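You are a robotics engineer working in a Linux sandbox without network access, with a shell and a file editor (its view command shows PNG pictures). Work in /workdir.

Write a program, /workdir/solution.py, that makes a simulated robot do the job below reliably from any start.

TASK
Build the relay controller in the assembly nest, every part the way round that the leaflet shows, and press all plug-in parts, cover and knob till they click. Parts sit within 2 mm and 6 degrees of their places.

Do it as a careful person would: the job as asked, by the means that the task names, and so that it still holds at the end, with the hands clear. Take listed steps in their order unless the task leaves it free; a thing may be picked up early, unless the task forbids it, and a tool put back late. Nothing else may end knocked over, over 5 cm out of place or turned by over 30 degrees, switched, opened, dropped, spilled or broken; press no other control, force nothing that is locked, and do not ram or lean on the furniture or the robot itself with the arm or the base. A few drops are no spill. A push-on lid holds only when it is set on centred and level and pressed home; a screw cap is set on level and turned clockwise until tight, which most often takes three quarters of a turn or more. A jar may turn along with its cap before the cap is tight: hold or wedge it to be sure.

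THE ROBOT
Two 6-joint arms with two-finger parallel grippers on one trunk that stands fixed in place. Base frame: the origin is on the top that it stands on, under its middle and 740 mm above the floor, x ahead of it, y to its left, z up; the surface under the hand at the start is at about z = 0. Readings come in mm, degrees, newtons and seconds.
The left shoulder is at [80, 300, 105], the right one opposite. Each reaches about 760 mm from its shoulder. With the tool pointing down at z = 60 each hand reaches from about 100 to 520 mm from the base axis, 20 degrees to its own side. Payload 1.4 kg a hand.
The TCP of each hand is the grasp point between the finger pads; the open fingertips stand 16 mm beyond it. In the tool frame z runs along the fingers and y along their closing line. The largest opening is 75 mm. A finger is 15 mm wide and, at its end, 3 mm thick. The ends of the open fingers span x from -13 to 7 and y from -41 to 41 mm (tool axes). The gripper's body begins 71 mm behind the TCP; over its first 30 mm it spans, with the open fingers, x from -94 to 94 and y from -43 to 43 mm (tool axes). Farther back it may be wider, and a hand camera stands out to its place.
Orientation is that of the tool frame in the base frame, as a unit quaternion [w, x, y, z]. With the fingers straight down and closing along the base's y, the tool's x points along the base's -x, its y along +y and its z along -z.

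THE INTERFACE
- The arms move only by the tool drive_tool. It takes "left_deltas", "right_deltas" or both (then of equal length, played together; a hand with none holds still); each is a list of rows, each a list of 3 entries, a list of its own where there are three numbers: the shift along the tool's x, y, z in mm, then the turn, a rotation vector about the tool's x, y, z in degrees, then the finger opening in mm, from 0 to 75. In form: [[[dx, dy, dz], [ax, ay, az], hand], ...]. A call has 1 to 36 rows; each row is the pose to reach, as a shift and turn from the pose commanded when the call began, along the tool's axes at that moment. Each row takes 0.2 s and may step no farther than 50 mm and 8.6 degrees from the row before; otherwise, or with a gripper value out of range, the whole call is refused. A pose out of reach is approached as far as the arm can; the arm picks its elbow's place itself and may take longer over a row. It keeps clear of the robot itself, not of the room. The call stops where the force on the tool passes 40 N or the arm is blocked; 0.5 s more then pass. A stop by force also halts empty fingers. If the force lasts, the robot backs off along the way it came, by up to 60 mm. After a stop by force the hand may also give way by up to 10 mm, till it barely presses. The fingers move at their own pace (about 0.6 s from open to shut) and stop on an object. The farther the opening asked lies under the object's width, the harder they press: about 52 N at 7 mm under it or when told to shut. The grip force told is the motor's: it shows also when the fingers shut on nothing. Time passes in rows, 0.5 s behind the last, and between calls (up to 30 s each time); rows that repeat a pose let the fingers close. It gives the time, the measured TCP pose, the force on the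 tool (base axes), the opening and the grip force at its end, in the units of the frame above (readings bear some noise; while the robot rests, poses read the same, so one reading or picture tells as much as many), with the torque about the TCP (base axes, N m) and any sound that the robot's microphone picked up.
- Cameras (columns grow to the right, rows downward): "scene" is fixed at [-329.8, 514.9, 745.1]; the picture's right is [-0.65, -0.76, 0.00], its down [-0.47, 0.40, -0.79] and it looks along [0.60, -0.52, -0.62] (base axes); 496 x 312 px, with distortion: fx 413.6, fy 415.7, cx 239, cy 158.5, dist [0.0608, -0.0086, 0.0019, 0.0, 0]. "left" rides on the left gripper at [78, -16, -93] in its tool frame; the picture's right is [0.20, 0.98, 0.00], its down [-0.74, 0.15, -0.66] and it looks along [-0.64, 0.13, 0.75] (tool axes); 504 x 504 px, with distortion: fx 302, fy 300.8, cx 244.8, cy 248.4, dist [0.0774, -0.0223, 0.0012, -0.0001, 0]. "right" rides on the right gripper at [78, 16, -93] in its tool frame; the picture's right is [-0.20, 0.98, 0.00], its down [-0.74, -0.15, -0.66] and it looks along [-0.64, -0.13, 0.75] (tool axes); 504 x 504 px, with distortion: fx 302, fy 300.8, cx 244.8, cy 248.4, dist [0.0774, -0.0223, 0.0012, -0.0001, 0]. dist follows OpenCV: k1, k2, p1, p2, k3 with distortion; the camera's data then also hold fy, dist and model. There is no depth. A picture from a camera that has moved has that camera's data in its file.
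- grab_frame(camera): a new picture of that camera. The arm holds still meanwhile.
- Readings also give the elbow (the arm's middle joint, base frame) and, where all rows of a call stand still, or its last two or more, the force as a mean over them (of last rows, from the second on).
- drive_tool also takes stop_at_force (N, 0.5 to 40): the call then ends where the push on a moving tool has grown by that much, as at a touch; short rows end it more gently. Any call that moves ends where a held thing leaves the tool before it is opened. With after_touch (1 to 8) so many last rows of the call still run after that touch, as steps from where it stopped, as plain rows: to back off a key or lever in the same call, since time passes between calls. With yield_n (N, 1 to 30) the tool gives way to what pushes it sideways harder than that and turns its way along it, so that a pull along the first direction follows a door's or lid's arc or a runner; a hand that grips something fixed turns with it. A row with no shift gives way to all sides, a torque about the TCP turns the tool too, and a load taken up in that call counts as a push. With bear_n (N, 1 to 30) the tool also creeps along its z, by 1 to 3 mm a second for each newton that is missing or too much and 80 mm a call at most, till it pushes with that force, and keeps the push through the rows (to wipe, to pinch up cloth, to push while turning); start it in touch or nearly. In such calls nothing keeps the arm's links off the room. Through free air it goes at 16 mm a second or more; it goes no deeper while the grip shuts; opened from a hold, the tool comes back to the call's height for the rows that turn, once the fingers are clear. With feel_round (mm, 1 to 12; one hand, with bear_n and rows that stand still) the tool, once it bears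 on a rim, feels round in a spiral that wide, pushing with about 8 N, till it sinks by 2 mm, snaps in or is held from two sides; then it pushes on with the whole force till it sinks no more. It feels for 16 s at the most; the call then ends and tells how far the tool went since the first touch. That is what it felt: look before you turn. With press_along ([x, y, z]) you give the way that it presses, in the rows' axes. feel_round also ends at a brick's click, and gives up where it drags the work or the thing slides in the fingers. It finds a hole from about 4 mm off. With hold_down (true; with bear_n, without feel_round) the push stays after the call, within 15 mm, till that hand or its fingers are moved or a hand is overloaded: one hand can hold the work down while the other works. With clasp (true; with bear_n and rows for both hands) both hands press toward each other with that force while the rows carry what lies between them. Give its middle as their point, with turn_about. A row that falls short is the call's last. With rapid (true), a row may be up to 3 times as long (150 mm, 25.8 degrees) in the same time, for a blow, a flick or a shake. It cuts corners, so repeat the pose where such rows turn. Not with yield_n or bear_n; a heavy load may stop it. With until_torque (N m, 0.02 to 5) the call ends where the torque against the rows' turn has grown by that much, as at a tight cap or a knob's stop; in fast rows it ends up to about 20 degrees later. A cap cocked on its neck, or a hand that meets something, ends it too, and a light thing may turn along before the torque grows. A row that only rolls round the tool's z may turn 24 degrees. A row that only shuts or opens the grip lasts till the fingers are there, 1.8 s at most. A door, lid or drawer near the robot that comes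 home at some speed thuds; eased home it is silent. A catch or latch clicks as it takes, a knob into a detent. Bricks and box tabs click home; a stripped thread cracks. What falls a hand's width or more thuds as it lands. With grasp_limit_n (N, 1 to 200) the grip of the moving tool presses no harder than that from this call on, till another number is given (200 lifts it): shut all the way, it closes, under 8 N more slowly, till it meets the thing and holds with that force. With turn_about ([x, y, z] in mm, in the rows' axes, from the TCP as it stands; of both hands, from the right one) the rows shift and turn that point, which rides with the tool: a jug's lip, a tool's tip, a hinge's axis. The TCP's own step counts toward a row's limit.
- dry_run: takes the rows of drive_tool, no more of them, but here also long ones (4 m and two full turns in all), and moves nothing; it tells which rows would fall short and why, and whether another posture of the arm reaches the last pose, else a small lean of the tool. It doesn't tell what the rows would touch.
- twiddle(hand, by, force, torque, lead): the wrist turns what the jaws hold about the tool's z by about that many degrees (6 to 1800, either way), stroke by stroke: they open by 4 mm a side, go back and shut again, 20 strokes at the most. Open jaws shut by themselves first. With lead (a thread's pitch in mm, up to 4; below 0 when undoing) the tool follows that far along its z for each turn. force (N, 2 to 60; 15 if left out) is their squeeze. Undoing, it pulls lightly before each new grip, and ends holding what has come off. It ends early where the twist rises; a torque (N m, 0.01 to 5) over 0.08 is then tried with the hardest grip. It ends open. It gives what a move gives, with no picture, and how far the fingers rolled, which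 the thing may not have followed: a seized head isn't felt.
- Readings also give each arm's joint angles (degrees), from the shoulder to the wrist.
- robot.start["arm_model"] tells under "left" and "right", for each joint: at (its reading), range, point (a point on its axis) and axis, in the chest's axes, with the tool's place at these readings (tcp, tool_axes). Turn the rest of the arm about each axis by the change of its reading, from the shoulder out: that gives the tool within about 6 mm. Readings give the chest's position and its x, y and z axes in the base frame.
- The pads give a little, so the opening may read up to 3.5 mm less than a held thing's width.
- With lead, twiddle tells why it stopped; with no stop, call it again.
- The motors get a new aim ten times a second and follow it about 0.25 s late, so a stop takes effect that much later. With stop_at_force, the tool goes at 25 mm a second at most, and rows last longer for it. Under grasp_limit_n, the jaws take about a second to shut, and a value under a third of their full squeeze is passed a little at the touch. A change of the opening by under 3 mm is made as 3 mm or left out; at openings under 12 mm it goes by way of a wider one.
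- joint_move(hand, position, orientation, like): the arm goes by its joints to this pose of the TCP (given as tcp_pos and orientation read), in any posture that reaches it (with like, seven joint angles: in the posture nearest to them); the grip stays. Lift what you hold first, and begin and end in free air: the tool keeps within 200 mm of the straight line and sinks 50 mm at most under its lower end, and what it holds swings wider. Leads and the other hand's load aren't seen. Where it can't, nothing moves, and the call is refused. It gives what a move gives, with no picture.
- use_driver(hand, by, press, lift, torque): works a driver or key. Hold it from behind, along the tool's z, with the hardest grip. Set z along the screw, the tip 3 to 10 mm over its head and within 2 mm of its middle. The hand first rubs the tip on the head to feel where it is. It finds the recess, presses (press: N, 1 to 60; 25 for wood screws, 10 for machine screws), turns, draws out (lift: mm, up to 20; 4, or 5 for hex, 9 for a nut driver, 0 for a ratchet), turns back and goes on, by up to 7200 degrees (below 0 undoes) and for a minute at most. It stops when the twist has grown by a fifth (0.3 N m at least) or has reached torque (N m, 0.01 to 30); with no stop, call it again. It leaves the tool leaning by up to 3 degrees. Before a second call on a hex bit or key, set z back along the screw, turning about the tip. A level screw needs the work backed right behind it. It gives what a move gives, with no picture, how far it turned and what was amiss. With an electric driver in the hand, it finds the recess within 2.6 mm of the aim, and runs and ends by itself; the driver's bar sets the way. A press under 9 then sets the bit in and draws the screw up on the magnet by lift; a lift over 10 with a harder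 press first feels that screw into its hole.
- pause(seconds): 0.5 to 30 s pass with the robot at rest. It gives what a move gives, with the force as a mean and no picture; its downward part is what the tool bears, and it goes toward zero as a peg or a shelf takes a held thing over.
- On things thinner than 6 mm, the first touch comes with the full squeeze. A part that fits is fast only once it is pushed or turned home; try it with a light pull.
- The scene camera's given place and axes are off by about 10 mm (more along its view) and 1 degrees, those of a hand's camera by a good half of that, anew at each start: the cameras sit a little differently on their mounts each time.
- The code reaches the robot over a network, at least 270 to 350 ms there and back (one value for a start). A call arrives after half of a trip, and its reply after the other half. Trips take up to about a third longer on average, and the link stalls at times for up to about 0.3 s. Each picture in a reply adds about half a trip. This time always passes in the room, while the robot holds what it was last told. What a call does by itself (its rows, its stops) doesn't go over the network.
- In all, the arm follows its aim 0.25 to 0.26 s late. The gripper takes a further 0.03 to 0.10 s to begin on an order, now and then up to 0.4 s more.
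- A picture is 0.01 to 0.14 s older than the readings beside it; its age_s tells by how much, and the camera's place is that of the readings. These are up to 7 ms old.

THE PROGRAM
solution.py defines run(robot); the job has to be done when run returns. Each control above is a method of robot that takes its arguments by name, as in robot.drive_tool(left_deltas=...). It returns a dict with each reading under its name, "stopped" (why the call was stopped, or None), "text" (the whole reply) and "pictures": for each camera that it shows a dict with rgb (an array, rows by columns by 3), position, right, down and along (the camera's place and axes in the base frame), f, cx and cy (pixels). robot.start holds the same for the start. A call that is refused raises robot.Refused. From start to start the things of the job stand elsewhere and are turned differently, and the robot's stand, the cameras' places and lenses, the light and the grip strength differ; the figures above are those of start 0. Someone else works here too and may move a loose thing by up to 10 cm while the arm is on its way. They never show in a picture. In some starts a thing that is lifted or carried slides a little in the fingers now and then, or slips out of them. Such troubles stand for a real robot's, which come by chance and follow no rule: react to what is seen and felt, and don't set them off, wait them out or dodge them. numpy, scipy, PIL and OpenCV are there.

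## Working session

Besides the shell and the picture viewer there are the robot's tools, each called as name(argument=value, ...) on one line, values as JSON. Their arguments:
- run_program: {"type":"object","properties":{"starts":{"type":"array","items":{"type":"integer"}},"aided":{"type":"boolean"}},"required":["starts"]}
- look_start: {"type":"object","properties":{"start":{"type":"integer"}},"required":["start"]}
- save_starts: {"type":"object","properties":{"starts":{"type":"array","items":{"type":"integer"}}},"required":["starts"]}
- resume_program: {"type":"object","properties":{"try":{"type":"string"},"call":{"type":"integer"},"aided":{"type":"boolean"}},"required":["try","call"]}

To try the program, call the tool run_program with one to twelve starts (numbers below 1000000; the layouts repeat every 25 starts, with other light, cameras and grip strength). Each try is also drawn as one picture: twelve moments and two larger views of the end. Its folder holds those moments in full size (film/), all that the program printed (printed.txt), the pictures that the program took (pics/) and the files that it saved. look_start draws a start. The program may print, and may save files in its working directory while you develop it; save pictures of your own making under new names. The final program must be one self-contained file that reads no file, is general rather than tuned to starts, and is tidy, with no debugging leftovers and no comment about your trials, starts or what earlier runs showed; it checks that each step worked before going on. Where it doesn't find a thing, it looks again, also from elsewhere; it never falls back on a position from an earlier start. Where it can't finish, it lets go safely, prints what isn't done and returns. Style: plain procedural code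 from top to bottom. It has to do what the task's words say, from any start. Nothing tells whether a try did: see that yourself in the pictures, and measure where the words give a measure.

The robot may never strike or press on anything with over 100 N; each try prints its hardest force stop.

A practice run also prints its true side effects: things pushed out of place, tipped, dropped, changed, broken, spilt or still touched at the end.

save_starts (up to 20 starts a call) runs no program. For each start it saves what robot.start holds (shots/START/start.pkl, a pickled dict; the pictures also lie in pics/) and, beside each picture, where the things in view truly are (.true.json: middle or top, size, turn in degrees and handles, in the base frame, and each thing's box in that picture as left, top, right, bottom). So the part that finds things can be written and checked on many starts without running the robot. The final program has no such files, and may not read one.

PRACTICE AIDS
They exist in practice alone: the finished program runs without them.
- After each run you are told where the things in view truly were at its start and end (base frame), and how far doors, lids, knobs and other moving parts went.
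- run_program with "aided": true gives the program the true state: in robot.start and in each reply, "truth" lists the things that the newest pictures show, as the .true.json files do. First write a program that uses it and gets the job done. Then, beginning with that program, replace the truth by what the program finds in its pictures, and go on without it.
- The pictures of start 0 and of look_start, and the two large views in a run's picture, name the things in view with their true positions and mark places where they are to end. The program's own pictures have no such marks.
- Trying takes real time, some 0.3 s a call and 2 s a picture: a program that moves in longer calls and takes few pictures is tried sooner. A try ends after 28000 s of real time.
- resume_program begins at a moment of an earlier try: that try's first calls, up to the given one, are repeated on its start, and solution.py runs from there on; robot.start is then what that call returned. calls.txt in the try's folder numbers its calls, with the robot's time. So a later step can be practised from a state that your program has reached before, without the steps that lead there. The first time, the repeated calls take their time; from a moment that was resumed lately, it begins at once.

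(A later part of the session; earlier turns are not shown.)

```bash
cd /workdir; cat src/40_vision.py src/50_calibration.py
```

```text
# ---------------------------------------------------------------- seeing
# A picture is the robot's dict with a few more entries. A scene is a list of (shape, pose).

def project(picture, points):
    """Pixels of points given in the camera's frame."""
    depth = np.maximum(points[..., 2], 1)
    x, y = points[..., 0] / depth, points[..., 1] / depth
    k1, k2, p1, p2 = picture["dist"][:4]
    r = np.minimum(x * x + y * y, 2.0)
    gain = 1 + k1 * r + k2 * r * r
    return np.stack([picture["f"] * (x * gain + 2 * p1 * x * y + p2 * (r + 2 * x * x)) + picture["cx"],
                     picture["fy"] * (y * gain + p1 * (r + 2 * y * y) + 2 * p2 * x * y) + picture["cy"]], -1)


def rays(picture, pixels):
    """Directions in the camera's frame, with z = 1, of some pixels."""
    lens = np.array([[picture["f"], 0, picture["cx"]], [0, picture["fy"], picture["cy"]], [0, 0, 1]])
    flat = cv2.undistortPoints(np.array(pixels, float).reshape(-1, 1, 2), lens, np.array(picture["dist"], float))[:, 0]
    return np.column_stack([flat, np.ones(len(flat))])


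def camera_pose(picture):
    return tool_pose(picture["hand"], picture["joints"]) @ camera_seat(picture["hand"])


def cast(scene, directions):
    """Depth, paint, face normal and scene index of what rays meet; the scene is in the camera's frame."""
    count = len(directions)
    nearness, paint = np.full(count, 1e-6, np.float32), np.zeros(count, int)
    normal, owner = np.zeros((count, 3)), np.full(count, -1)
    columns = directions.T.astype(np.float32)
    for index, (shape, T) in enumerate(scene):
        planes = shape["planes"] @ inverse(T)
        scaled = (planes[..., :3] / -planes[..., 3:]).astype(np.float32)
        front, solids = planes[..., 3] > 0, np.arange(len(planes))[:, None]
        sides = []
        for side, filler in ((front, 9), (~front & planes[..., :3].any(2), -9)):
            order = np.argsort(~side, 1, "stable")[:, :max(1, side.sum(1).max())]
            rows = np.where(side[solids, order, None], scaled[solids, order], np.float32([0, 0, filler]))
            sides.append((order, (rows.reshape(-1, 3) @ columns).reshape(*order.shape, count)))
        enter = sides[0][1].min(1)
        enter[(enter < sides[1][1].max(1)) | (enter > 1)] = 0
        hit = np.flatnonzero(enter.max(0) > nearness)
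        solid = enter[:, hit].argmax(0)
        nearness[hit], owner[hit], paint[hit] = enter[solid, hit], index, shape["paint"][solid]
        normal[hit] = planes[solid, sides[0][0][solid, sides[0][1][solid, :, hit].argmin(1)], :3]
    return 1 / nearness, paint, normal, owner


def overlapping(picture, scene, pixels):
    """Those members of a scene in the camera's frame that may show among some pixels."""
    low, high = pixels.min(0) - 6, pixels.max(0) + 6
    kept = []
    for shape, T in scene:
        corners = moved(T, shape["corners"])
        outline = project(picture, corners)
        if corners[:, 2].max() > 0 and (corners[:, 2].min() < 10 or (outline.max(0) > low).all() and (outline.min(0) < high).all()):
            kept.append((shape, T))
    return kept


def edge_samples(picture, shape, T, others):
    """Points on those edges of a shape that should show, with the change of colour across each."""
    dots = shape["dots"]
    points, tangents = moved(T, dots[:, :3]), dots[:, 3:6] @ T[:3, :3].T
    pixels = project(picture, points)
    along = project(picture, points + 0.1 * tangents) - pixels
    scale = np.linalg.norm(along, axis=1) * 10
    run = np.cumsum(scale * np.linalg.norm(np.diff(dots[:, :3], axis=0, prepend=0), axis=1).clip(0, 3))
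    spaced = np.diff(run // max(2.5, run[-1] / 2500), prepend=-1) > 0
    inside = (points[:, 2] > 20) & (pixels > 4).all(1) & (pixels < np.array(picture["rgb"].shape[1::-1]) - 5).all(1)
    index = np.flatnonzero(inside & spaced & (dots[:, 6] * scale > 0.9))
    index = index[~picture["covered"][pixels[index, 1].astype(int), pixels[index, 0].astype(int)]]
    if len(index) < 6:
        return None
    scene = [(shape, T)] + overlapping(picture, others, pixels[index])
    index = index[cast(scene, points[index] / points[index, 2:])[0] > points[index, 2] - 0.25]
    if len(index) < 6:
        return None
    across = unit(along[index])[:, ::-1] * (-1, 1)
    sight, aside = points[index] / points[index, 2:], np.column_stack([across, np.zeros(len(index))]) / picture["f"]
    (depth_a, paint_a, normal_a, owner_a), (depth_b, paint_b, normal_b, owner_b) = (cast(scene, sight + s * aside) for s in (-0.4, 0.4))
    coloured = paint_a != paint_b
    folded = ((normal_a * normal_b).sum(1) < 0.85) | (np.abs(depth_a - depth_b) > 2.5)
    width = np.where(coloured, 1.4, 3.0)[:, None]
    alone = (cast(scene, sight - width * aside)[1] == paint_a) & (cast(scene, sight + width * aside)[1] == paint_b)
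    keep = (coloured | folded) & alone & ((owner_a == 0) | (owner_b == 0))
    if keep.sum() < 6:
        return None
    return dict(points=dots[index[keep], :3], pixels=pixels[index[keep]], across=across[keep], coloured=coloured[keep],
                change=unit(PALETTE[paint_b] - PALETTE[paint_a])[keep])


def find_edges(picture, samples, reach):
    """Adds to each sample the offsets and strengths of the best edges within reach pixels across it."""
    offsets = np.arange(-reach - 1, reach + 1.01, 0.5)
    line = samples["pixels"][:, None] + samples["across"][:, None] * offsets[:, None]
    along = samples["across"][:, None, ::-1] * (1, -1)
    profile = sum(cv2.remap(picture["colour"], (line + k * along).astype(np.float32), None, cv2.INTER_CUBIC,
                            borderMode=cv2.BORDER_REPLICATE) for k in (-1, 0, 1)) / 3
    slope = (profile[:, 3:] + profile[:, 2:-1] - profile[:, 1:-2] - profile[:, :-3]) / 2
    offsets = (offsets[3:] + offsets[:-3]) / 2
    score = np.where(samples["coloured"][:, None], (slope * samples["change"][:, None]).sum(2), np.linalg.norm(slope, axis=2))
    middle = score[:, 1:-1]
    peaks = np.where((middle > score[:, :-2]) & (middle >= score[:, 2:]) & (middle > 2), middle, 0)
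    best, row = np.argsort(-peaks, 1)[:, :4], np.arange(len(peaks))[:, None]
    a, b, c = score[row, best], score[row, best + 1], score[row, best + 2]
    samples["offsets"] = offsets[best + 1] + 0.5 * np.clip(0.5 * (a - c) / np.minimum(a - 2 * b + c, -1e-6), -0.5, 0.5)
    strength = peaks[row, best]
    samples["strength"] = strength / (strength.max(1, keepdims=True) + 1e-6) * strength / (strength + 8)


def match_edges(samples, expected, width):
    """For each sample, the offset of the edge that it most likely belongs to, and how sure that is."""
    weights = samples["strength"] * np.exp(-0.5 * ((samples["offsets"] - expected[:, None]) / width) ** 2)
    total = weights.sum(1)
    return (weights * samples["offsets"]).sum(1) / (total + 1e-12), total / (total + 0.1)


def edge_equations(samples, slopes, step, width):
    target, weight = match_edges(samples, slopes @ step, width)
    weight = weight * np.where(samples["coloured"], 1, 0.5) / (4 * max(width, 0.6) ** 2)
    return slopes.T @ (slopes * weight[:, None]), slopes.T @ (weight * target)


def fit(views, shape, T, spread, widths=(4, 2, 1.2, 0.8), frame=None):
    """Draws a shape onto the edges in some views, each a (picture, camera pose, scene of other things).

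    spread tells how far T may be off, in mm and degrees along the axes of frame; each of several views may be
    off a little by itself. Gives the pose, the share of the edges that were found, and what each view tells.
    """
    frame = pose(None, moved(T, shape["middle"])) if frame is None else frame
    local = inverse(frame) @ T
    stiffness, play = np.diag(1 / variances(spread)), np.diag(variances([1, 1, 1, 0.3, 0.3, 0.3])) * (len(views) > 1)
    state, offsets = np.zeros(6), np.zeros((len(views), 6))
    for width in widths:
        terms = []
        for k, (picture, camera, others) in enumerate(views):
            back = inverse(camera)
            carrier = back @ frame @ twist(state) @ twist(offsets[k])
            samples = edge_samples(picture, shape, carrier @ local, [(s, back @ P) for s, P in others])
            if samples is not None:
                find_edges(picture, samples, int(2.5 * width + 1))
                points = moved(local, samples["points"])
                seen = moved(carrier, points)
                pull = np.column_stack([samples["across"], -(samples["across"] * seen[:, :2]).sum(1) / seen[:, 2]])
                pull = pull * picture["f"] / seen[:, 2:] @ carrier[:3, :3]
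                terms.append(dict(picture=picture, view=k, seen=carrier, samples=samples, step=np.zeros(6), before=offsets[k].copy(),
                                  slopes=np.hstack([pull, np.cross(points, pull)])))
        if not terms:
            return T, 0.0, []
        for narrow in np.linspace(width, 0.55 * width, 5):
            for term in terms:
                term["matrix"], term["vector"] = edge_equations(term["samples"], term["slopes"], term["step"], narrow)
                soften = np.linalg.inv(np.eye(6) + term["matrix"] @ play)
                term["firm"], term["pull"] = soften @ term["matrix"], soften @ (term["vector"] + term["matrix"] @ term["before"])
            step = np.linalg.solve(stiffness + sum(t["firm"] for t in terms), sum(t["pull"] for t in terms) - stiffness @ state)
            for term in terms:
                offsets[term["view"]] = play @ (term["pull"] - term["firm"] @ step)
                term["step"] = step + offsets[term["view"]] - term["before"]
        state = untwist(twist(state) @ twist(step))
    sightings = []
    for term in terms:
        found = match_edges(term["samples"], term["slopes"] @ term["step"], 0.6)[1][term["samples"]["coloured"]]
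        sightings.append(dict({key: term[key] for key in ("view", "seen", "matrix", "vector")}, local=local, found=found.sum(),
                              sought=len(found) + 3, hand=term["picture"]["hand"], joints=term["picture"]["joints"]))
    return frame @ twist(state) @ local, sum(s["found"] for s in sightings) / sum(s["sought"] for s in sightings), sightings


# Ranges of hue (degrees), saturation and brightness of each paint, once the colours are balanced on the mat.
TINTS = {"mat": (152, 190, 0.115, 0.4, 65, 235), "pale": (-99, 399, -1, 0.13, 95, 999), "dark": (-99, 399, -1, 2, -99, 92),
         "yellow": (39, 62, 0.3, 2, 70, 999), "orange": (11, 38, 0.35, 2, 50, 999), "red": (-14, 10, 0.4, 2, 50, 999),
         "teal": (175, 192, 0.41, 2, 55, 999), "green": (115, 155, 0.37, 2, 40, 999), "pcb": (154, 174, 0.38, 2, 40, 220),
         "blue": (196, 226, 0.36, 2, 52, 999), "pink": (-45, -6, 0.1, 0.4, 110, 999), "grey": (190, 270, -1, 0.4, -99, 160)}


def tint_table():
    """For 64 levels of red, green and blue: the odds, from 0 to 255, of each paint."""
    levels = np.arange(64, dtype=np.float32) * 5 + 2.5
    hue, saturation, value = cv2.cvtColor(np.array(np.meshgrid(levels, levels, levels, indexing="ij")).reshape(3, 1, -1).T.copy(),
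                                          cv2.COLOR_RGB2HSV)[:, 0].T
    odds = np.ones((len(hue), len(PAINTS)))
    for paint, ranges in TINTS.items():
        for k, (level, soft) in enumerate([((hue + 60) % 360 - 60, 6), (saturation, 0.07), (value, 40)]):
            odds[:, PAINTS.index(paint)] *= np.clip(np.minimum(level - ranges[2 * k], ranges[2 * k + 1] - level) / soft + 0.5, 0, 1)
    odds[:, PAINTS.index("dark")] *= 1 - 0.7 * odds[:, 3:9].max(1)
    odds[:, PAINTS.index("grey")] = odds[:, [PAINTS.index("grey"), PAINTS.index("dark")]].max(1)
    odds[:, PAINTS.index("hole")] = odds[:, PAINTS.index("dark")]
    odds[:, PAINTS.index("steel")] = odds[:, PAINTS.index("digits")] = np.maximum(1 - odds[:, 3:11].max(1) - 0.7 * odds[:, 0], 0)
    return (odds * 255).astype(np.uint8)


TINT_TABLE = tint_table()


def outline_mask(picture, placed, grow=0):
    """The pixels covered by some (bulk, pose in the world)."""
    mask = np.zeros(picture["rgb"].shape[:2], np.uint8)
    back = inverse(camera_pose(picture))
    for bulk, T in placed:
        x, y, z = (back @ T @ bulk["middle"])[:3]
        for cloud in bulk["clouds"] if max(abs(x), abs(y)) - z < 1.5 * bulk["radius"] else []:
            points = moved(back @ T, cloud)
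            if points[:, 2].min() < 40:
                points = np.vstack([(points[::3, None] + (points - points[::3, None]) * part).reshape(-1, 3) for part in (0.25, 0.5, 0.75, 1)])
            points = points[(points[:, 2] > 15) & (np.abs(points[:, :2]).max(1) < 3 * points[:, 2])]
            if len(points):
                cv2.fillConvexPoly(mask, cv2.convexHull(project(picture, points).round().astype(np.int32)), 1)
    return cv2.dilate(mask, np.ones((2 * grow + 1, 2 * grow + 1), np.uint8)) > 0


def cover_robot(picture):
    """Marks where the robot shows in a picture: all of it as hidden, and as covered but for its fingers and what lies behind a held thing."""
    back = inverse(camera_pose(picture))
    depth = min([(back @ tool_pose(hand))[2, 3] for hand in NOW["held"]], default=np.inf)
    seen, covering = [], [(FIXTURES, np.eye(4))]
    for hand, (q, gap) in picture["hands"].items():
        frames = true_chain(hand, q)
        gripper = gripper_bulks(hand, frames[-1], gap)
        body = gripper[4:5] + link_bulks(frames)[:4] if hand == picture["hand"] else gripper[4:] + link_bulks(frames)
        seen += gripper[:4] + body
        covering += [(bulk, T) for bulk, T in body if (back @ T @ bulk["middle"])[2] < depth]
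    picture["covered"] = outline_mask(picture, covering, 2)
    picture["robot"] = picture["hidden"] = picture["covered"] | outline_mask(picture, seen, 3)


def develop(picture, hand):
    """Adds the joint angles at a picture, its colours balanced on the mat, and the odds of each paint."""
    flange = pose(nearest_rotation(np.column_stack([picture[key] for key in ("right", "down", "along")])), picture["position"])
    colour = picture["rgb"].astype(np.float32)
    red, green, blue = colour[::4, ::4].reshape(-1, 3).T
    mat = (red > 0.62 * green) & (red < 0.86 * green) & (blue > 0.87 * green) & (blue < 1.06 * green) & (green > 80)
    if mat.mean() > 0.04:
        NOW["balance"][hand] = PALETTE[0] / np.median([red[mat], green[mat], blue[mat]], 1)
    colour *= NOW["balance"][hand].astype(np.float32)
    levels = np.minimum(cv2.GaussianBlur(colour, (3, 3), 0.6) // 5, 63).astype(int)
    joints = dict(NOW["joints"], **{hand: unchain(hand, flange @ inverse(MOUNT[hand]), slack=1)})
    picture = dict(picture, hand=hand, joints=joints[hand], hands={h: (joints[h], NOW["gap"][h]) for h in SIDE},
                   colour=colour, odds=TINT_TABLE[levels @ (4096, 64, 1)])
    picture["ground"] = picture["odds"][..., 0]
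    cover_robot(picture)
    return picture


def snap(hand):
    return develop(NOW["robot"].grab_frame(camera=hand)["pictures"][hand], hand)


def add_patches(shape, count=60):
    """Points on a shape's faces with their paints, and points that lie just outside its outline."""
    chance = np.random.default_rng(0)
    found = []
    for direction in unit(np.array(box(1, 1.1, 1.2) + [(0.1, 0, 1), (1, 0.1, 0), (-1, 0.1, 0)])):
        eye = pose(Rotation.align_vectors([-direction], [(0, 0, 1)])[0].as_matrix(), shape["middle"] + 20 * shape["radius"] * direction)
        aims = moved(inverse(eye), chance.uniform(shape["corners"][0], shape["corners"][-1], (300, 3)))
        depth, paint, normal, owner = cast([(shape, inverse(eye))], aims / aims[:, 2:])
        rows = np.column_stack([moved(eye, aims / aims[:, 2:] * depth[:, None]), normal @ eye[:3, :3].T, paint])
        found.append(rows[(owner == 0) & (rows[:, 5] > -0.5)])
    found = np.vstack(found)
    found = found[(found[:, 6] != PAINTS.index("steel")) | (shape is SHAPES["display"])]
    weight = np.bincount(found[:, 6].astype(int))[found[:, 6].astype(int)] ** -0.5
    shape["patches"] = found[chance.choice(len(found), count, replace=False, p=weight / weight.sum())]
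    gap, halo = 1.5 + 0.04 * shape["radius"], []
    for axis, a, b in itertools.product(range(3), (-1, 1), (-1, 1)):
        first, second = np.eye(3)[(axis + 1) % 3] * a, np.eye(3)[(axis + 2) % 3] * b
        number = int(1.5 + 7 * shape["half"][axis] / shape["radius"])
        for along in (np.arange(number) + 0.5) / number * 2 - 1:
            halo.append([*(shape["middle"] + (first + second) * (shape["half"] + gap) + np.eye(3)[axis] * along * shape["half"]), *first, *second])
    shape["halo"] = np.array(halo)


def likeness(pictures, shape, poses):
    """From -1 to 1: how well the colours in some pictures agree with a shape at each of several poses."""
    patches, halo = shape["patches"], shape["halo"]
    points = np.vstack([patches[:, :3], halo[:, :3]]).T.astype(np.float32)
    paints, inner = patches[:, 6].astype(int), len(patches)
    main = np.bincount(paints).argmax()
    total, trust = np.zeros(len(poses)), np.zeros(len(poses))
    for picture in pictures:
        local = (inverse(camera_pose(picture)) @ poses).astype(np.float32)
        middle = local[:, :3, :3] @ shape["middle"] + local[:, :3, 3]
        near = np.flatnonzero((np.abs(middle[:, :2]).max(1) < 0.85 * middle[:, 2] + shape["radius"]) & (middle[:, 2] > 20))
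        R = local[near, :3, :3]
        seen = (R @ points).transpose(0, 2, 1) + local[near, None, :3, 3]
        pixels = (project(picture, seen) + 0.5).astype(np.int32)
        column, row = pixels[..., 0].clip(0, 503), pixels[..., 1].clip(0, 503)
        shown = (column == pixels[..., 0]) & (row == pixels[..., 1]) & (seen[..., 2] > 15) & ~picture["hidden"][row, column]
        eye = unit(-(middle[near, None] @ R)[:, 0])
        facing = np.clip(eye @ patches[:, 3:6].T * 2.5 - 0.25, 0, 1)
        edge = (eye @ halo[:, 3:6].T) * (eye @ halo[:, 6:].T) < 0
        odds = picture["odds"]
        inside = odds[row[:, :inner], column[:, :inner], paints] / 127.5 - 1
        outside = (picture["ground"][row[:, inner:], column[:, inner:]] - odds[row[:, inner:], column[:, inner:], main].astype(float)) / 255
        score, share = 0, 1
        for value, weight, known, part in [(inside, facing, shown[:, :inner], 0.6), (outside, edge, shown[:, inner:], 0.4)]:
            score = score + part * (value * weight * known).sum(1) / ((weight * known).sum(1) + 1e-6)
            share = share * (weight * known).sum(1) / (weight.sum(1) + 1e-6)
        total[near] += score * share * (2 + score) ** 2
        trust[near] += share * (2 + score) ** 2
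    return total / np.maximum(trust + 0.6, 5.0)


def support(spots, kind):
    """The height of what a thing would lie on at some spots: the nest, the tray or the mat."""
    heights = np.zeros(len(spots))
    for thing in [NOW["things"][name] for name in ("nest", "tray") if name in NOW["things"] and name != kind]:
        inside = (SHAPES[thing["kind"]]["half"] - np.abs(moved(inverse(thing["pose"]), spots[:, :3])))[:, :2].min(1)
        heights += np.clip(0.5 + inside / 20, 0, 1) * 2 * SHAPES[thing["kind"]]["half"][2]
    return heights


def hunt(pictures, kind, near=None, slack=(4, 4), tries=3000, keep=30):
    """Likely poses of a thing that is at rest, the best first, with their likeness.

    near is a (place, radius) to search in; slack lets the height and the tilt differ, in mm and degrees.
    """
    shape, chance = SHAPES[kind], NOW["chance"]
    paint = PAINTS.index(TELLTALE[kind])
    rests = np.array(RESTS[kind])[np.where(chance.random(tries) < 0.6, chance.integers(2, size=tries), chance.integers(6, size=tries)) % len(RESTS[kind])]
    marks = shape["patches"][shape["patches"][:, 6] == paint][:, :3]
    marks = (rests[:, :3, :3] @ marks[chance.integers(len(marks), size=tries), :, None])[..., 0] + rests[:, :3, 3]
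    sights = [np.zeros((0, 7))]
    for picture in pictures:
        _, blobs, stats, _ = cv2.connectedComponentsWithStats(((picture["odds"][..., paint] > 140) & ~picture["hidden"]).astype(np.uint8))
        rows, columns = np.nonzero(blobs)
        area = stats[blobs[rows, columns], cv2.CC_STAT_AREA]
        pick = chance.permutation(np.flatnonzero(area > 5))[:20000]
        if len(pick):
            camera = camera_pose(picture)
            directions = rays(picture, np.column_stack([columns[pick], rows[pick]])) @ camera[:3, :3].T
            sights.append(np.column_stack([np.tile(camera[:3, 3], (len(pick), 1)), directions, area[pick] ** -0.6 * len(area) / len(pick)]))
    sights = np.vstack(sights)
    ground = sights[:, :2] + sights[:, 3:5] * (marks[:, 2].mean() - sights[:, 2:3]) / np.minimum(sights[:, 5:6], -1e-3)
    centre, radius = near or ((350, 0), 900)
    sights = sights[np.linalg.norm(ground - centre[:2], axis=1) < radius + shape["radius"]]
    if not len(sights):
        return []
    sights = sights[chance.choice(len(sights), tries, p=sights[:, 6] / sights[:, 6].sum())]
    states = np.zeros((tries, 6))
    for _ in range(2):
        spots = sights[:, :3] + sights[:, 3:6] * (marks[:, 2:] + states[:, 2:3] - sights[:, 2:3]) / sights[:, 5:6]
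        states[:, 2] = support(spots, kind)
    middles = rests[:, :3, :3] @ shape["middle"] + rests[:, :3, 3]
    states[:, 5] = chance.uniform(-np.pi, np.pi, tries)
    states[:, :2] = (spots + Rotation.from_rotvec(states[:, 3:]).apply(middles - marks))[:, :2]

    def rate(states, rests):
        poses = np.tile(np.eye(4), (len(states), 1, 1))
        poses[:, :3, :3] = Rotation.from_euler("xyz", states[:, 3:]).as_matrix() @ rests[:, :3, :3]
        poses[:, :3, 3] = states[:, :3] - poses[:, :3, :3] @ shape["middle"]
        poses[:, 2, 3] += rests[:, 2, :3] @ shape["middle"] + rests[:, 2, 3]
        strain = ((states[:, 2] - support(states, kind)) / slack[0]) ** 2 + (np.degrees(states[:, 3:5]) ** 2).sum(1) / slack[1] ** 2
        strain += 3 * (np.abs(rests[:, 2, 0]) < 0.5) * (kind in TOPPLERS)
        return poses, likeness(pictures, shape, poses) - 0.02 * strain - (np.linalg.norm(states[:, :2] - centre[:2], axis=1) > radius)

    best = np.argsort(-rate(states, rests)[1])[:keep]
    states, rests = states[best], rests[best]
    stride = 2.5 + 0.04 * shape["radius"]
    scale = np.array([stride, stride, slack[0] / 2, *np.radians([slack[1] / 2] * 2), 1.2 * stride / shape["radius"]])
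    for size in (1.5, 1, 0.7, 0.5, 0.3):
        tried = states[:, None] + chance.normal(size=(len(states), 20, 6)) * scale * size * (np.arange(20) > 0)[:, None]
        poses, scores = rate(tried.reshape(-1, 6), np.repeat(rests, 20, 0))
        best = scores.reshape(-1, 20).argmax(1) + 20 * np.arange(len(states))
        states, poses, scores = tried.reshape(-1, 6)[best], poses[best], scores[best]
    likely = []
    for k in np.argsort(-scores):
        if all(mm > 0.3 * shape["radius"] or degrees > 25 for mm, degrees in (apart(poses[k], T) for T, _ in likely)):
            likely.append((poses[k], scores[k]))
    return likely


TELLTALE = {"nest": "dark", "base": "grey", "board": "blue", "cover": "blue", "yellow relay": "yellow", "teal relay": "teal",
            "fuse": "red", "orange plug": "orange", "green plug": "green", "display": "pcb", "knob": "pale", "tray": "pink",
            "bin": "dark", "leaflet": "pale"}
TOPPLERS = ("yellow relay", "teal relay", "fuse", "orange plug", "green plug")
LYING = [pitched(-90), pitched(90)] + [hinge(0, np.radians(angle)) for angle in (0, 90, 180, 270)]
RESTS = {kind: [raised(T, -moved(T, shape["corners"])[:, 2].min()) for T in LYING] if kind in TOPPLERS else [np.eye(4)]
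         for kind, shape in SHAPES.items()}
for each in SHAPES.values():
    add_patches(each)
SHAPES["leaflet"].update(
    patches=np.array([(x, -96.5 + 0.5075 * z, z, 0, -0.89, 0.45, PAINTS.index("pale")) for z in (3, 9, 20, 45) for x in np.linspace(-205, 205, 21)]),
    halo=np.array([(x, y, 0, 0, 0, 1, 0, 0, -1) for x, y in [*itertools.product(np.linspace(-205, 205, 15), (-102, -115)),
                                                           *itertools.product((-230, -217, 217, 230), (-98, -92, -86, -80))]]))
# ---------------------------------------------------------------- calibration
# The readings are off by degrees, so the arms' errors are learnt from every sighting of a thing at rest.

def first_guess_stiffness():
    own = np.concatenate([variances([2, 2, 2, 0.3, 0.3, 0.3]), np.radians([1.2, 2, 2, 2.5, 2, 1.5]) ** 2, (0.4 * SAG + 1e-5) ** 2,
                          variances([6, 6, 6, 0.45, 0.45, 0.45])])
    shared = np.diag(np.concatenate([variances([0, 0, 10, 1.2, 1.2, 0]), np.zeros(18)]))
    return np.linalg.inv(np.diag(np.tile(own, 2)) + np.kron(np.ones((2, 2)), shared))


def resting_error(thing):
    """How far a thing's middle lies above its height at rest, and how it is tilted."""
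    rest, T, middle = thing["rest"], thing["pose"], SHAPES[thing["kind"]]["middle"]
    up = T[:3, :3] @ rest[2, :3]
    return np.array([0, 0, moved(T, middle)[2] - moved(rest, middle)[2], -up[1], up[0], 0])


def calibrate(rounds=3):
    """Adjusts the arms' errors and the poses of the sighted things to all sightings so far."""
    sightings = NOW["sightings"]
    things = list({id(s["thing"]): s["thing"] for s in sightings if s["thing"]}.values())
    column = {id(thing): 48 + 6 * k for k, thing in enumerate(things)}
    guess = np.tile(np.concatenate([np.zeros(12), SAG, np.zeros(6)]), 2)
    for left in range(rounds - 1, -1, -1):
        matrix, vector = np.zeros((48 + 6 * len(things),) * 2), np.zeros(48 + 6 * len(things))
        matrix[:48, :48] = first_guess_stiffness()
        vector[:48] = matrix[:48, :48] @ (guess - np.concatenate([NOW["learnt"][hand] for hand in SIDE]))
        for thing in things:
            at = column[id(thing)] + np.arange(6)
            firmness = 1 / variances([300, 300, 0.3, 0.15, 0.15, 300] if thing["flat"] else [300, 300, 8, 20, 20, 300])
            matrix[at, at] += firmness
            vector[at] -= firmness * resting_error(thing)
        for sighting in sightings:
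            hand, thing, seen = sighting["hand"], sighting["thing"], sighting["seen"]
            frames = true_chain(hand, sighting["joints"])
            camera = frames[-1] @ camera_seat(hand)
            anchor = (thing["pose"] if thing else frames[-1]) @ inverse(sighting["local"])
            error = untwist(inverse(camera @ seen) @ anchor)
            into, from_camera = adjoint(inverse(anchor)), adjoint(inverse(seen))
            slopes = np.zeros((6, 30))
            slopes[:, SEAT] = -from_camera
            noise = np.diag(variances([0.15] * 6))
            at = (0 if hand == "left" else 24) + np.arange(24)
            if thing:
                axes = joint_axes(hand, frames)
                slopes[:, STAND] = -into
                slopes[:, OFFSETS] = -into @ np.hstack([np.cross(frames[:6, :3, 3], axes), axes]).T
                slopes[:, GIVE] = slopes[:, OFFSETS] * gravity_torques(hand, sighting["joints"])
                slopes[:, 24:] = into @ adjoint(pose(None, moved(thing["pose"], SHAPES[thing["kind"]]["middle"])))
                at = np.concatenate([at, column[id(thing)] + np.arange(6)])
                sight = np.concatenate([seen[:3, :3].T @ seen[:3, 3], np.zeros(3)]) * 0.5 / SHAPES[thing["kind"]]["radius"] ** 1.1
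                noise += from_camera @ np.diag(variances([0.5, 0.5, 0.5, 0.1, 0.1, 0.1])) @ from_camera.T + np.outer(sight, sight)
            soften = np.linalg.inv(np.eye(6) + sighting["matrix"] @ noise)
            firm, pull = soften @ sighting["matrix"], soften @ (sighting["vector"] - sighting["matrix"] @ error)
            sighting["misfit"] = pull @ np.linalg.solve(firm + 1e-6 * np.eye(6), pull)
            weight = 1 / (1 + sighting["misfit"] / (25 * 3 ** left))
            slopes = slopes[:, :len(at)]
            matrix[np.ix_(at, at)] += weight * slopes.T @ firm @ slopes
            vector[at] += weight * slopes.T @ pull
        step = np.linalg.solve(matrix, vector)
        for k, hand in enumerate(SIDE):
            NOW["learnt"][hand] = NOW["learnt"][hand] + step[24 * k:24 * k + 24]
        for thing in things:
            middle = pose(None, moved(thing["pose"], SHAPES[thing["kind"]]["middle"]))
            thing["pose"] = middle @ twist(step[column[id(thing)]:][:6]) @ inverse(middle) @ thing["pose"]


def calibrate_seat(picture):
    """Learns where the camera sits from the outline of the open fingers; tells whether they were found."""
    seat = camera_seat(picture["hand"])
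    view = [(dict(picture, covered=np.zeros_like(picture["covered"])), np.eye(4), [])]
    best = (None, 0, [])
    for attempt in range(16):
        start = shift(*NOW["chance"].normal(0, 5 * (attempt > 0), 3)) @ inverse(seat)
        result = fit(view, finger_shape(picture["hands"][picture["hand"]][1]), start, [10, 10, 10, 0.5, 0.5, 0.5], (12, 8, 5, 3, 1.5, 0.8), np.eye(4))
        best = max(best, result, key=lambda r: r[1])
        if best[1] > 0.78 and attempt > 1:
            break
    if best[1] > 0.6:
        NOW["sightings"].append(dict(best[2][0], thing=None))
        calibrate(5)
    return best[1]
```

```bash
cd /workdir; cat src/60_motion.py src/70_finding.py
```

```text
# ---------------------------------------------------------------- moving

class Trouble(Exception):
    """A step went wrong, and has to be tried again."""


LEVERS = np.array([450, 420, 330, 220, 150, 110])
FRICTION = np.radians([0.18, 0.22, 0.2, 0.3, 0.25, 0.25])
STIFFNESS = np.array([80, 80, 80, 30, 16, 15])
PARKINGS = np.radians([[turn, lean, 80 - lean, 80, 90, 0] for lean in (-28, -10) for turn in (-25, -55, -85)])


def stride(a, b):
    """About how many mm the arm sweeps between two sets of joint angles."""
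    return np.linalg.norm((np.asarray(b) - a) * LEVERS, axis=-1)


def route(hand, goal, margin):
    """A path of joint angles from the hand's command to a goal that keeps some margin from everything, or None."""
    start, chance = NOW["command"][hand], NOW["chance"]
    table = np.vstack([surroundings(floor=1.6 * margin), table_of(arm_bulks(OTHER[hand], NOW["joints"][OTHER[hand]]))])
    ends = [(q, arm_leeways(hand, q, table, 60) - 1.5) for q in (start, goal)]

    def spare_room(q):
        needed = np.min([np.minimum(room + margin ** 2 / 2400 * stride(q, end), margin) for end, room in ends], 0)
        return (arm_leeways(hand, q, table, 60) - needed).min()

    def clear(a, b):
        done, length = 0, stride(a, b) + 1e-6
        while done < length:
            room = spare_room(a + (b - a) * done / length)
            if room < 0:
                return False
            done += 5 + 0.8 * room
        return True

    if clear(start, goal):
        return [start, goal]
    vias = [joints_for(hand, T) for q in (start, goal) for tool in [tool_pose(hand, q)]
            for T in (tool @ shift(z=-50), raised(tool, 45), raised(tool, 100))]
    vias += [(start + goal) / 2 - np.radians([0, lift, 0, 0, 0, 0]) for lift in (8, 20)]
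    trees = [[start]], [[goal]]
    for attempt in range(100):
        via = vias[attempt] if attempt < len(vias) else (chance.dirichlet([0.6, 0.6, 0.4]) @ [start, goal, PARKINGS[0]]
                                                        + chance.normal(0, chance.uniform(0.05, 0.4), 6))
        if via is None or spare(via) < 2 or spare_room(via) < 0:
            continue
        links = [next((path for path in sorted(tree, key=lambda p: stride(p[-1], via))[:3] if clear(path[-1], via)), None) for tree in trees]
        if all(links):
            path, short = links[0] + [via] + links[1][::-1], [0]
            while short[-1] < len(path) - 1:
                short.append(next(k for k in range(len(path) - 1, 0, -1) if k == short[-1] + 1 or clear(path[short[-1]], path[k])))
            return [path[k] for k in short]
        for tree, path in zip(trees, links):
            if path:
                tree.append(path + [via])
    return None


def travel(hand, goal, opening=None):
    """Goes through free air to some joint angles, after parking the other arm if it is in the way."""
    other = OTHER[hand]
    ends = [table_of(arm_bulks(hand, q)) for q in (NOW["joints"][hand], goal)]

    def room(q):
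        return min(leeway(arm_bulks(other, q), table, 80) for table in ends)

    if other not in NOW["held"] and room(NOW["joints"][other]) < 70:
        clear = [q for q in PARKINGS if arm_leeways(other, q, surroundings()).min() > 25]
        best = max(clear + [NOW["joints"][other]], key=room)
        if room(best) > room(NOW["joints"][other]) + 10:
            drive(other, best)
    if other not in NOW["held"] and route(hand, goal, 22) is None and stride(NOW["joints"][other], PARKINGS).min() > 30:
        drive(other, PARKINGS[0])
    drive(hand, goal, opening)


def drive(hand, goal, opening=None):
    path = next(filter(None, (route(hand, goal, margin) for margin in (22, 14, 8))), None)
    if path is None:
        raise Trouble(f"no clear way for the {hand} arm")
    stopped = send({hand: [row for leg in zip(path, path[1:]) for row in in_between(hand, leg)]}, opening)
    if stopped or stride(NOW["joints"][hand], goal) > 25:
        restate(hand)
        raise Trouble(f"the {hand} arm was stopped on its way: {stopped}")


def line_rows(hand, T, step):
    """Rows that take the tool straight to T, about step mm at a time, each leading by the joints' friction."""
    first = NOW["joints"][hand]
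    origin = tool_pose(hand)
    change = untwist(inverse(origin) @ T)
    count = int(max(np.linalg.norm(change[:3]) / step, np.degrees(np.linalg.norm(change[3:])) / min(6, step / 2))) + 1
    rows = [joints_for(hand, origin @ twist(change * (k + 1) / count), -0.5) for k in range(count)]
    if any(q is None for q in rows):
        raise Trouble(f"the {hand} arm can't reach that far")
    return [q + FRICTION * np.tanh((q - first) / np.radians(0.15)) for q in rows]


def glide(hand, T, step=12, opening=None, **options):
    return send({hand: line_rows(hand, T, step)}, opening, **options)


def settle(hand, T, points, slack):
    """Goes to a tool pose nearby, again and again till some points of the tool frame stray by less than slack sideways."""
    aim = T
    for _ in range(7):
        if glide(hand, aim, 9):
            raise Trouble(f"the {hand} hand was stopped")
        miss = moved(T, points) - moved(tool_pose(hand), points)
        if np.linalg.norm(miss * (1, 1, 0.4), axis=1).max() < slack:
            break
        aim = shift(*0.35 * miss.mean(0).clip(-4, 4)) @ aim
    say("   settled", _, miss.mean(0))


def push(hand, point, forces):
    """Presses at a point of the tool frame with some forces in turn, and lets off again."""
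    q = NOW["joints"][hand]
    frames = true_chain(hand, q)
    levers = np.cross(joint_axes(hand, frames), moved(frames[-1], point) - frames[:6, :3, 3]) / 1000
    rows = [q + levers @ force / STIFFNESS for force in forces]
    send({hand: rows + [q + (rows[-1] - q) * share for share in (1, 1, 0.5, 0)]})


def set_jaws(hand, opening, **options):
    send({hand: [NOW["command"][hand]]}, opening, **options)
    for _ in range(3):
        before = NOW["gap"][hand]
        if abs(before - opening) < 2.5:
            break
        send({hand: [NOW["command"][hand]]})
        if abs(NOW["gap"][hand] - before) < 0.5:
            break


DOWN = pitched(180)
STANCES = [pose(Rotation.from_rotvec(np.radians(tilt) * np.array([np.cos(way), np.sin(way), 0])).as_matrix()) @ yawed(yaw) @ DOWN
           for tilt, ways in ((0, 1), (18, 6), (36, 8), (54, 8), (72, 8)) for way in np.arange(ways) * 2 * np.pi / ways
           for yaw in range(0, 360, 24)]


def viewpoint(hands, target, distance, dislike):
    """The hand and its joint angles for a clear view of a point in the free half of the picture.

    dislike gives a cost, in mm of travel, for the direction from the point to the camera.
    """
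    options = []
    for hand in hands:
        camera = camera_seat(hand)
        aim = camera[:3, :3] @ unit(np.array([0, -0.4, 1]))
        for far, stance in itertools.product((1, 1.35, 1.9), STANCES):
            toward = -stance[:3, :3] @ aim
            T = pose(stance[:3, :3], target + toward * distance * far - stance[:3, :3] @ camera[:3, 3])
            q = unchain(hand, T) if toward[2] > 0.4 and T[2, 3] > 35 else None
            if q is not None and spare(q) > 3:
                options.append((dislike(toward) + 0.5 * stride(q, NOW["joints"][hand]) + 500 * (far - 1), len(options), hand, T))
    table = surroundings()
    scene = [(SHAPES[t["kind"]], t["pose"]) for t in NOW["things"].values() if SHAPES[t["kind"]]["corners"][-1, 2] > 36]
    for _, _, hand, T in sorted(options):
        q = joints_for(hand, T, 4)
        if q is not None and arm_leeways(hand, q, table).min() > 22:
            back = inverse(T @ camera_seat(hand))
            sight = moved(back, target[None])
            blockers = [(shape, back @ P) for shape, P in scene if np.linalg.norm(moved(P, shape["middle"]) - target) > 25]
            if cast(blockers, sight / sight[:, 2:])[0][0] > sight[0, 2] - 15:
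                return hand, q
    raise Trouble("no place to look from")


def look_at(target, distance, dislike=lambda toward: 300 * abs(toward[2] - 0.9), hands=None):
    hand, q = viewpoint(hands or [h for h in SIDE if h not in NOW["held"]], np.array(target, float), distance, dislike)
    travel(hand, q)
    return snap(hand)
# ---------------------------------------------------------------- finding things
# A thing is a dict: its name, kind and pose, the pose in which it would rest at the origin, whether it lies
# flat on the mat, its grip (its pose in the tool frame) while it is held, and whether it is built in.

PARTS = ["base", "board", "yellow relay", "teal relay", "second yellow relay", "fuse", "display", "cover", "knob",
         "orange plug", "green plug"]
LARGE = ("nest", "tray", "board", "cover", "base")
SURVEY = np.radians([[0, -22, 110, 80, 90, 0], [-15, -25, 120, 75, 120, -110], [-35, -35, 110, 80, 75, 60],
                     [-10, -20, 95, 80, 80, 75], [-10, -10, 80, 80, 55, 110], [-5, -30, 115, 80, 45, 90]])


def kind_of(name):
    return name.replace("second ", "")


def middle_of(thing):
    return moved(thing["pose"], SHAPES[thing["kind"]]["middle"])


def record(name, T, sightings=(), flat=False):
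    """Notes a thing at a new place, with what some views told of it."""
    kind = kind_of(name)
    rest = max(RESTS[kind], key=lambda rest: rest[2, :3] @ T[2, :3])
    thing = NOW["things"][name] = dict(name=name, kind=kind, pose=T, rest=rest, flat=flat, built=False)
    NOW["sightings"] += [dict(s, thing=thing) for s in sightings if s["found"] > 0.55 * s["sought"] and s["found"] > 15]
    return thing


def views_of(name, pictures):
    scene = [(SHAPES[t["kind"]], t["pose"]) for t in NOW["things"].values() if t["name"] != name]
    views = []
    for picture in pictures:
        hands = [(finger_shape(gap), tool_pose(hand, q)) for hand, (q, gap) in picture["hands"].items()]
        hands += [(PALM, tool_pose(OTHER[picture["hand"]]))] * bool(NOW["held"])
        views.append((picture, camera_pose(picture), scene + hands))
    return views


def showing(pictures, point, margin=10):
    """Those pictures in which a point may show."""
    kept = []
    for picture in pictures:
        seen = moved(inverse(camera_pose(picture)), point)
        column, row = project(picture, seen).astype(int)
        if seen[2] > 30 and margin <= min(column, row) and max(column, row) < 504 - margin and not picture["robot"][row, column]:
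            kept.append(picture)
    return kept


def hide_others(name, pictures):
    """Hides the known things, so that they aren't taken for the named one."""
    known = [(MARK if t["kind"] == "nest" and name not in LARGE else SHAPES[t["kind"]]["bulk"], t["pose"])
             for t in NOW["things"].values() if t["name"] != name and t["kind"] != "tray"]
    low = [(SHAPES[kind]["bulk"], NOW["things"][kind]["pose"]) for kind in ("nest", "tray") if kind in NOW["things"] and kind != name]
    for picture in pictures:
        picture["hidden"] = picture["robot"] | outline_mask(picture, known, 1)
        picture["ground"] = np.maximum(picture["odds"][..., 0], outline_mask(picture, low, 1) * np.uint8(200))


def variants(kind, T):
    """The poses in which a shape would have about the same outline as at T."""
    centre = pose(None, SHAPES[kind]["middle"])
    turns = [np.eye(4)] if kind in ("knob", "tray") else [np.eye(4), yawed(180)]
    if kind == "display":
        turns = [yawed(angle) for angle in (0, 90, 180, 270)]
    if kind in TOPPLERS:
        turns = [hinge(0, np.radians(angle)) @ turn for angle in range(0, 360, 180 if kind == "fuse" else 90)
                 for turn in turns[:1 if kind == "fuse" else 2]]
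    return [T @ centre @ turn @ inverse(centre) for turn in turns]


def gain(views, shape, T):
    """Square mm of the pictures that a shape at T explains better than what lies behind it, and all that it covers."""
    total, area, step = 0.0, 1e-6, shape["radius"] / 22
    grid = np.mgrid[-25:26, -25:26].reshape(2, -1).T
    grid = grid[np.linalg.norm(grid, axis=1) < 25] * step
    for picture, camera, others in views:
        back = inverse(camera)
        centre = moved(back @ T, shape["middle"])
        points = centre + grid @ Rotation.align_vectors([centre], [(0, 0, 1)])[0].as_matrix().T[:2]
        pixels = project(picture, points)
        column, row = pixels.round().astype(int).clip(0, 503).T
        shown = (pixels > 0).all(1) & (pixels < 503).all(1) & (points[:, 2] > 20) & ~picture["robot"][row, column]
        if shown.any():
            sights, odds = points[shown] / points[shown, 2:], picture["odds"][row[shown], column[shown]] / 255
            depth, paint, _, _ = cast([(shape, back @ T)], sights)
            behind, backdrop, _, _ = cast(overlapping(picture, [(s, back @ P) for s, P in others], pixels[shown]), sights)
            front = np.flatnonzero(depth < behind)
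            total += (odds[front, paint[front]] - odds[front, backdrop[front]]).sum() * step ** 2
            area += len(front) * step ** 2
    return total, area


def identify(name, pictures, seeds, spread=(4, 4, 3, 10, 10, 10)):
    """Fits every variant of some rough poses: (score, pose, quality, sightings) for each, the best first."""
    kind, views = kind_of(name), views_of(name, pictures)
    shape, results = SHAPES[kind], []
    for k, seed in enumerate(seeds):
        if any(mm < 4 and degrees < 15 for T in seeds[:k] for mm, degrees in (apart(T, V) for V in variants(kind, seed))):
            continue
        for start in variants(kind, seed):
            T, quality, sightings = fit(views, shape, start, spread, (5, 3, 1.8, 1.2, 0.8))
            edges = sum((s["found"] - 0.5 * s["sought"]) * s["seen"][2, 3] / 60 for s in sightings)
            results.append((gain(views, shape, T)[0] + edges, T, quality, sightings))
    return sorted(results, key=lambda result: -result[0])


def search(name, pictures, near=None):
    """The most likely pose of a thing in some pictures, or None."""
    hide_others(name, pictures)
    kind, rated = kind_of(name), [(0.5, None)]
    shape = SHAPES[kind]
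    for T, score in hunt(pictures, kind, near, (4, 4) if kind in LARGE else (8, 16), 3000 if near is None else 1500, 24)[:10]:
        middle = moved(T, shape["middle"])
        if score > 0.15 and all(np.linalg.norm(middle[:2] - miss[:2]) > 30 for missed, miss in NOW["misses"] if missed == name):
            better, area = gain(views_of(name, showing(pictures, middle)), shape, T)
            rated += [(score + better / area + 0.1, T)] * int(better > 0.05 * area)
    return max(rated, key=lambda r: r[0])[1]


def find_large(name, pictures):
    """Finds a large thing in single pictures, while the arms' errors are still unknown."""
    hide_others(name, pictures)
    found = []
    for picture in pictures:
        seeds = [T for T, score in hunt([picture], name, slack=(15, 3), tries=1500, keep=15)[:2] if score > 0.25]
        for seed in seeds:
            best = identify(name, [picture], [seed], (10, 10, 15, 3, 3, 4))[0]
            if best[2] > 0.75:
                found.append(best)
                break
    alike = [[r for r in found if apart(r[1], T)[0] < 70 and apart(r[1], T)[1] < 15] for _, T, _, _ in found]
    best = max(alike, key=lambda group: sum(r[3][0]["found"] for r in group), default=None)
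    if best:
        record(name, best[0][1], [r[3][0] for r in best], flat=True)


def find_leaflet(pictures):
    """The leaflet stands somewhere behind the nest, and faces it."""
    hide_others("leaflet", pictures)
    T = NOW["things"]["nest"]["pose"] @ shift(y=300)
    for reach in (140, 25):
        steps = np.linspace(-reach, reach, 15)
        poses = np.array([T @ shift(x, y) @ yawed(turn) for x in steps for y in steps for turn in steps[1::3] / 20])
        scores = likeness(pictures, SHAPES["leaflet"], poses)
        T = poses[scores.argmax()]
    record("leaflet", T)


def survey():
    """Looks all round from safe postures, learns the arms' errors and notes everything that shows."""
    for hand in SIDE:
        calibrate_seat(develop(NOW["robot"].start["pictures"][hand], hand))
        restate(hand)
    pictures = []
    for k, q in enumerate(SURVEY):
        send({hand: in_between(hand, [NOW["command"][hand], q]) for hand in SIDE}, 0 if k else 35)
        pictures += [snap(hand) for hand in SIDE]
    for picture in pictures[:2]:
        calibrate_seat(picture)
    study(pictures)


def study(pictures):
    for picture in pictures:
        cover_robot(picture)
    for name in LARGE:
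        find_large(name, pictures)
    calibrate(8)
    for picture in pictures:
        cover_robot(picture)
    for name in [name for name in LARGE if name in NOW["things"]]:
        old = NOW["things"][name]
        _, T, _, _ = identify(name, pictures, [old["pose"]])[0]
        NOW["sightings"] = [s for s in NOW["sightings"] if s["thing"] is not old]
        record(name, T, [s for view in views_of(name, pictures) for s in fit([view], SHAPES[name], T, (3, 3, 3, 1, 1, 1))[2]
                         if s["found"] > 0.7 * s["sought"]], flat=True)
    calibrate(5)
    find_leaflet(pictures)
    gather(["bin"] + PARTS, pictures)


def gather(names, pictures):
    """Notes those of the named things that are still missing where they most likely show."""
    for name in sorted(names, key=lambda name: name in ("display", "knob")):
        T = None if name in NOW["things"] else search(name, pictures)
        if T is not None:
            record(name, T)


def refresh(picture, skip=None):
    """Learns from the nest in a new picture, and follows the loose things that have been moved."""
    nest = NOW["things"]["nest"]
    for sighting in fit(views_of("nest", [picture]), SHAPES["nest"], nest["pose"], (4, 4, 4, 1, 1, 1))[2]:
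        if sighting["found"] > max(60, 0.7 * sighting["sought"]):
            NOW["sightings"].append(dict(sighting, thing=nest))
    for name, thing in list(NOW["things"].items()):
        loose = name in PARTS and name != skip and not thing["built"] and "grip" not in thing
        if loose and showing([picture], middle_of(thing), 30):
            shape = SHAPES[thing["kind"]]
            better, area = gain(views_of(name, [picture]), shape, thing["pose"])
            T = search(name, [picture], (middle_of(thing), 120)) if better < 0.1 * area and area > 100 else None
            if T is not None and np.linalg.norm(moved(T, shape["middle"]) - middle_of(thing)) > 8:
                record(name, T)


def same_pose(kind, A, B):
    if kind == "knob":
        return np.linalg.norm(A[:3, 3] - B[:3, 3]) < 5
    return any(mm < 6 and degrees < 25 for mm, degrees in [apart(A, B), apart(A, B @ yawed(180))][:2 if kind == "fuse" else 1])


def examine(name):
    """Looks at a thing closely, from several sides, till its pose is beyond doubt; tells whether it was found."""
    kind, pictures, sides, blanks = kind_of(name), [], [], 0
    shape = SHAPES[kind]
    for _ in range(6):
        thing = NOW["things"][name]
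        middle, top = middle_of(thing), thing["pose"][:3, 2] * (kind in TOPPLERS)

        def dislike(toward):
            likest = max([toward @ side for side in sides], default=0)
            return 400 * abs(toward[2] - (0.75 if sides else 0.9)) + 900 * max(0, likest - 0.65) - 200 * (toward @ top) * bool(sides)

        picture = look_at(middle, max(1.9 * shape["radius"], 150 if pictures else 190 + 50 * blanks), dislike)
        sides.append(unit(camera_pose(picture)[:3, 3] - middle))
        refresh(picture, name)
        for group in [pictures + [picture], [picture]][:1 + bool(pictures)]:
            seed = search(name, group, (middle, 125))
            results = identify(name, group, [thing["pose"]] + [seed] * (seed is not None))
            if any(s["view"] == len(group) - 1 and s["found"] > 0.42 * s["sought"] for s in results[0][3]):
                break
        else:
            say("  ", name, "blank %.2f" % results[0][2])
            blanks += 1
            if blanks > 1 + len(pictures):
                return False
            continue
        pictures = group
        score, T, quality, sightings = results[0]
        lead = score - max([r[0] for r in results if not same_pose(kind, r[1], T)], default=-1e3)
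        say("  ", name, len(pictures), picture["hand"], "q %.2f lead %.0f" % (quality, lead), T[:3, 3].round(1), T[2, :3].round(2))
        sure = quality > 0.5 and lead > 30 and len(pictures) > (name not in LARGE)
        thing = record(name, T, sightings if sure else [])
        if sure:
            free = leeway([(shape["bulk"], T)], surroundings([thing], -50)) > 2
            error = resting_error(thing)
            thing["flat"] = bool(free and abs(error[2]) < 4 and np.abs(error[3:]).max() < 0.1)
            calibrate()
            return True
    return False


def look_around(name):
    """Searches the mat, spot by spot, for a thing that is missing."""
    nest = NOW["things"]["nest"]["pose"]
    spots = moved(nest, np.array([(x, y, 0.0) for y in (0, -170, 150) for x in (0, 220, -220, 440, -440)]))
    for spot in spots[(spots[:, 0] > 30) & (np.linalg.norm(spots, axis=1) < 900)]:
        try:
            gather([name], [look_at(spot + NOW["chance"].normal(0, 25, 3) * (1, 1, 0), 280)])
        except Trouble:
            continue
        if name in NOW["things"]:
            return


def locate(name):
    """The named thing, with its pose just seen."""
    for _ in range(4):
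        if name not in NOW["things"]:
            look_around(name)
        if name in NOW["things"]:
            if examine(name):
                return NOW["things"][name]
            NOW["misses"].append((name, middle_of(NOW["things"].pop(name))))
    NOW["misses"].clear()
    raise Trouble(f"the {name} can't be found")
```

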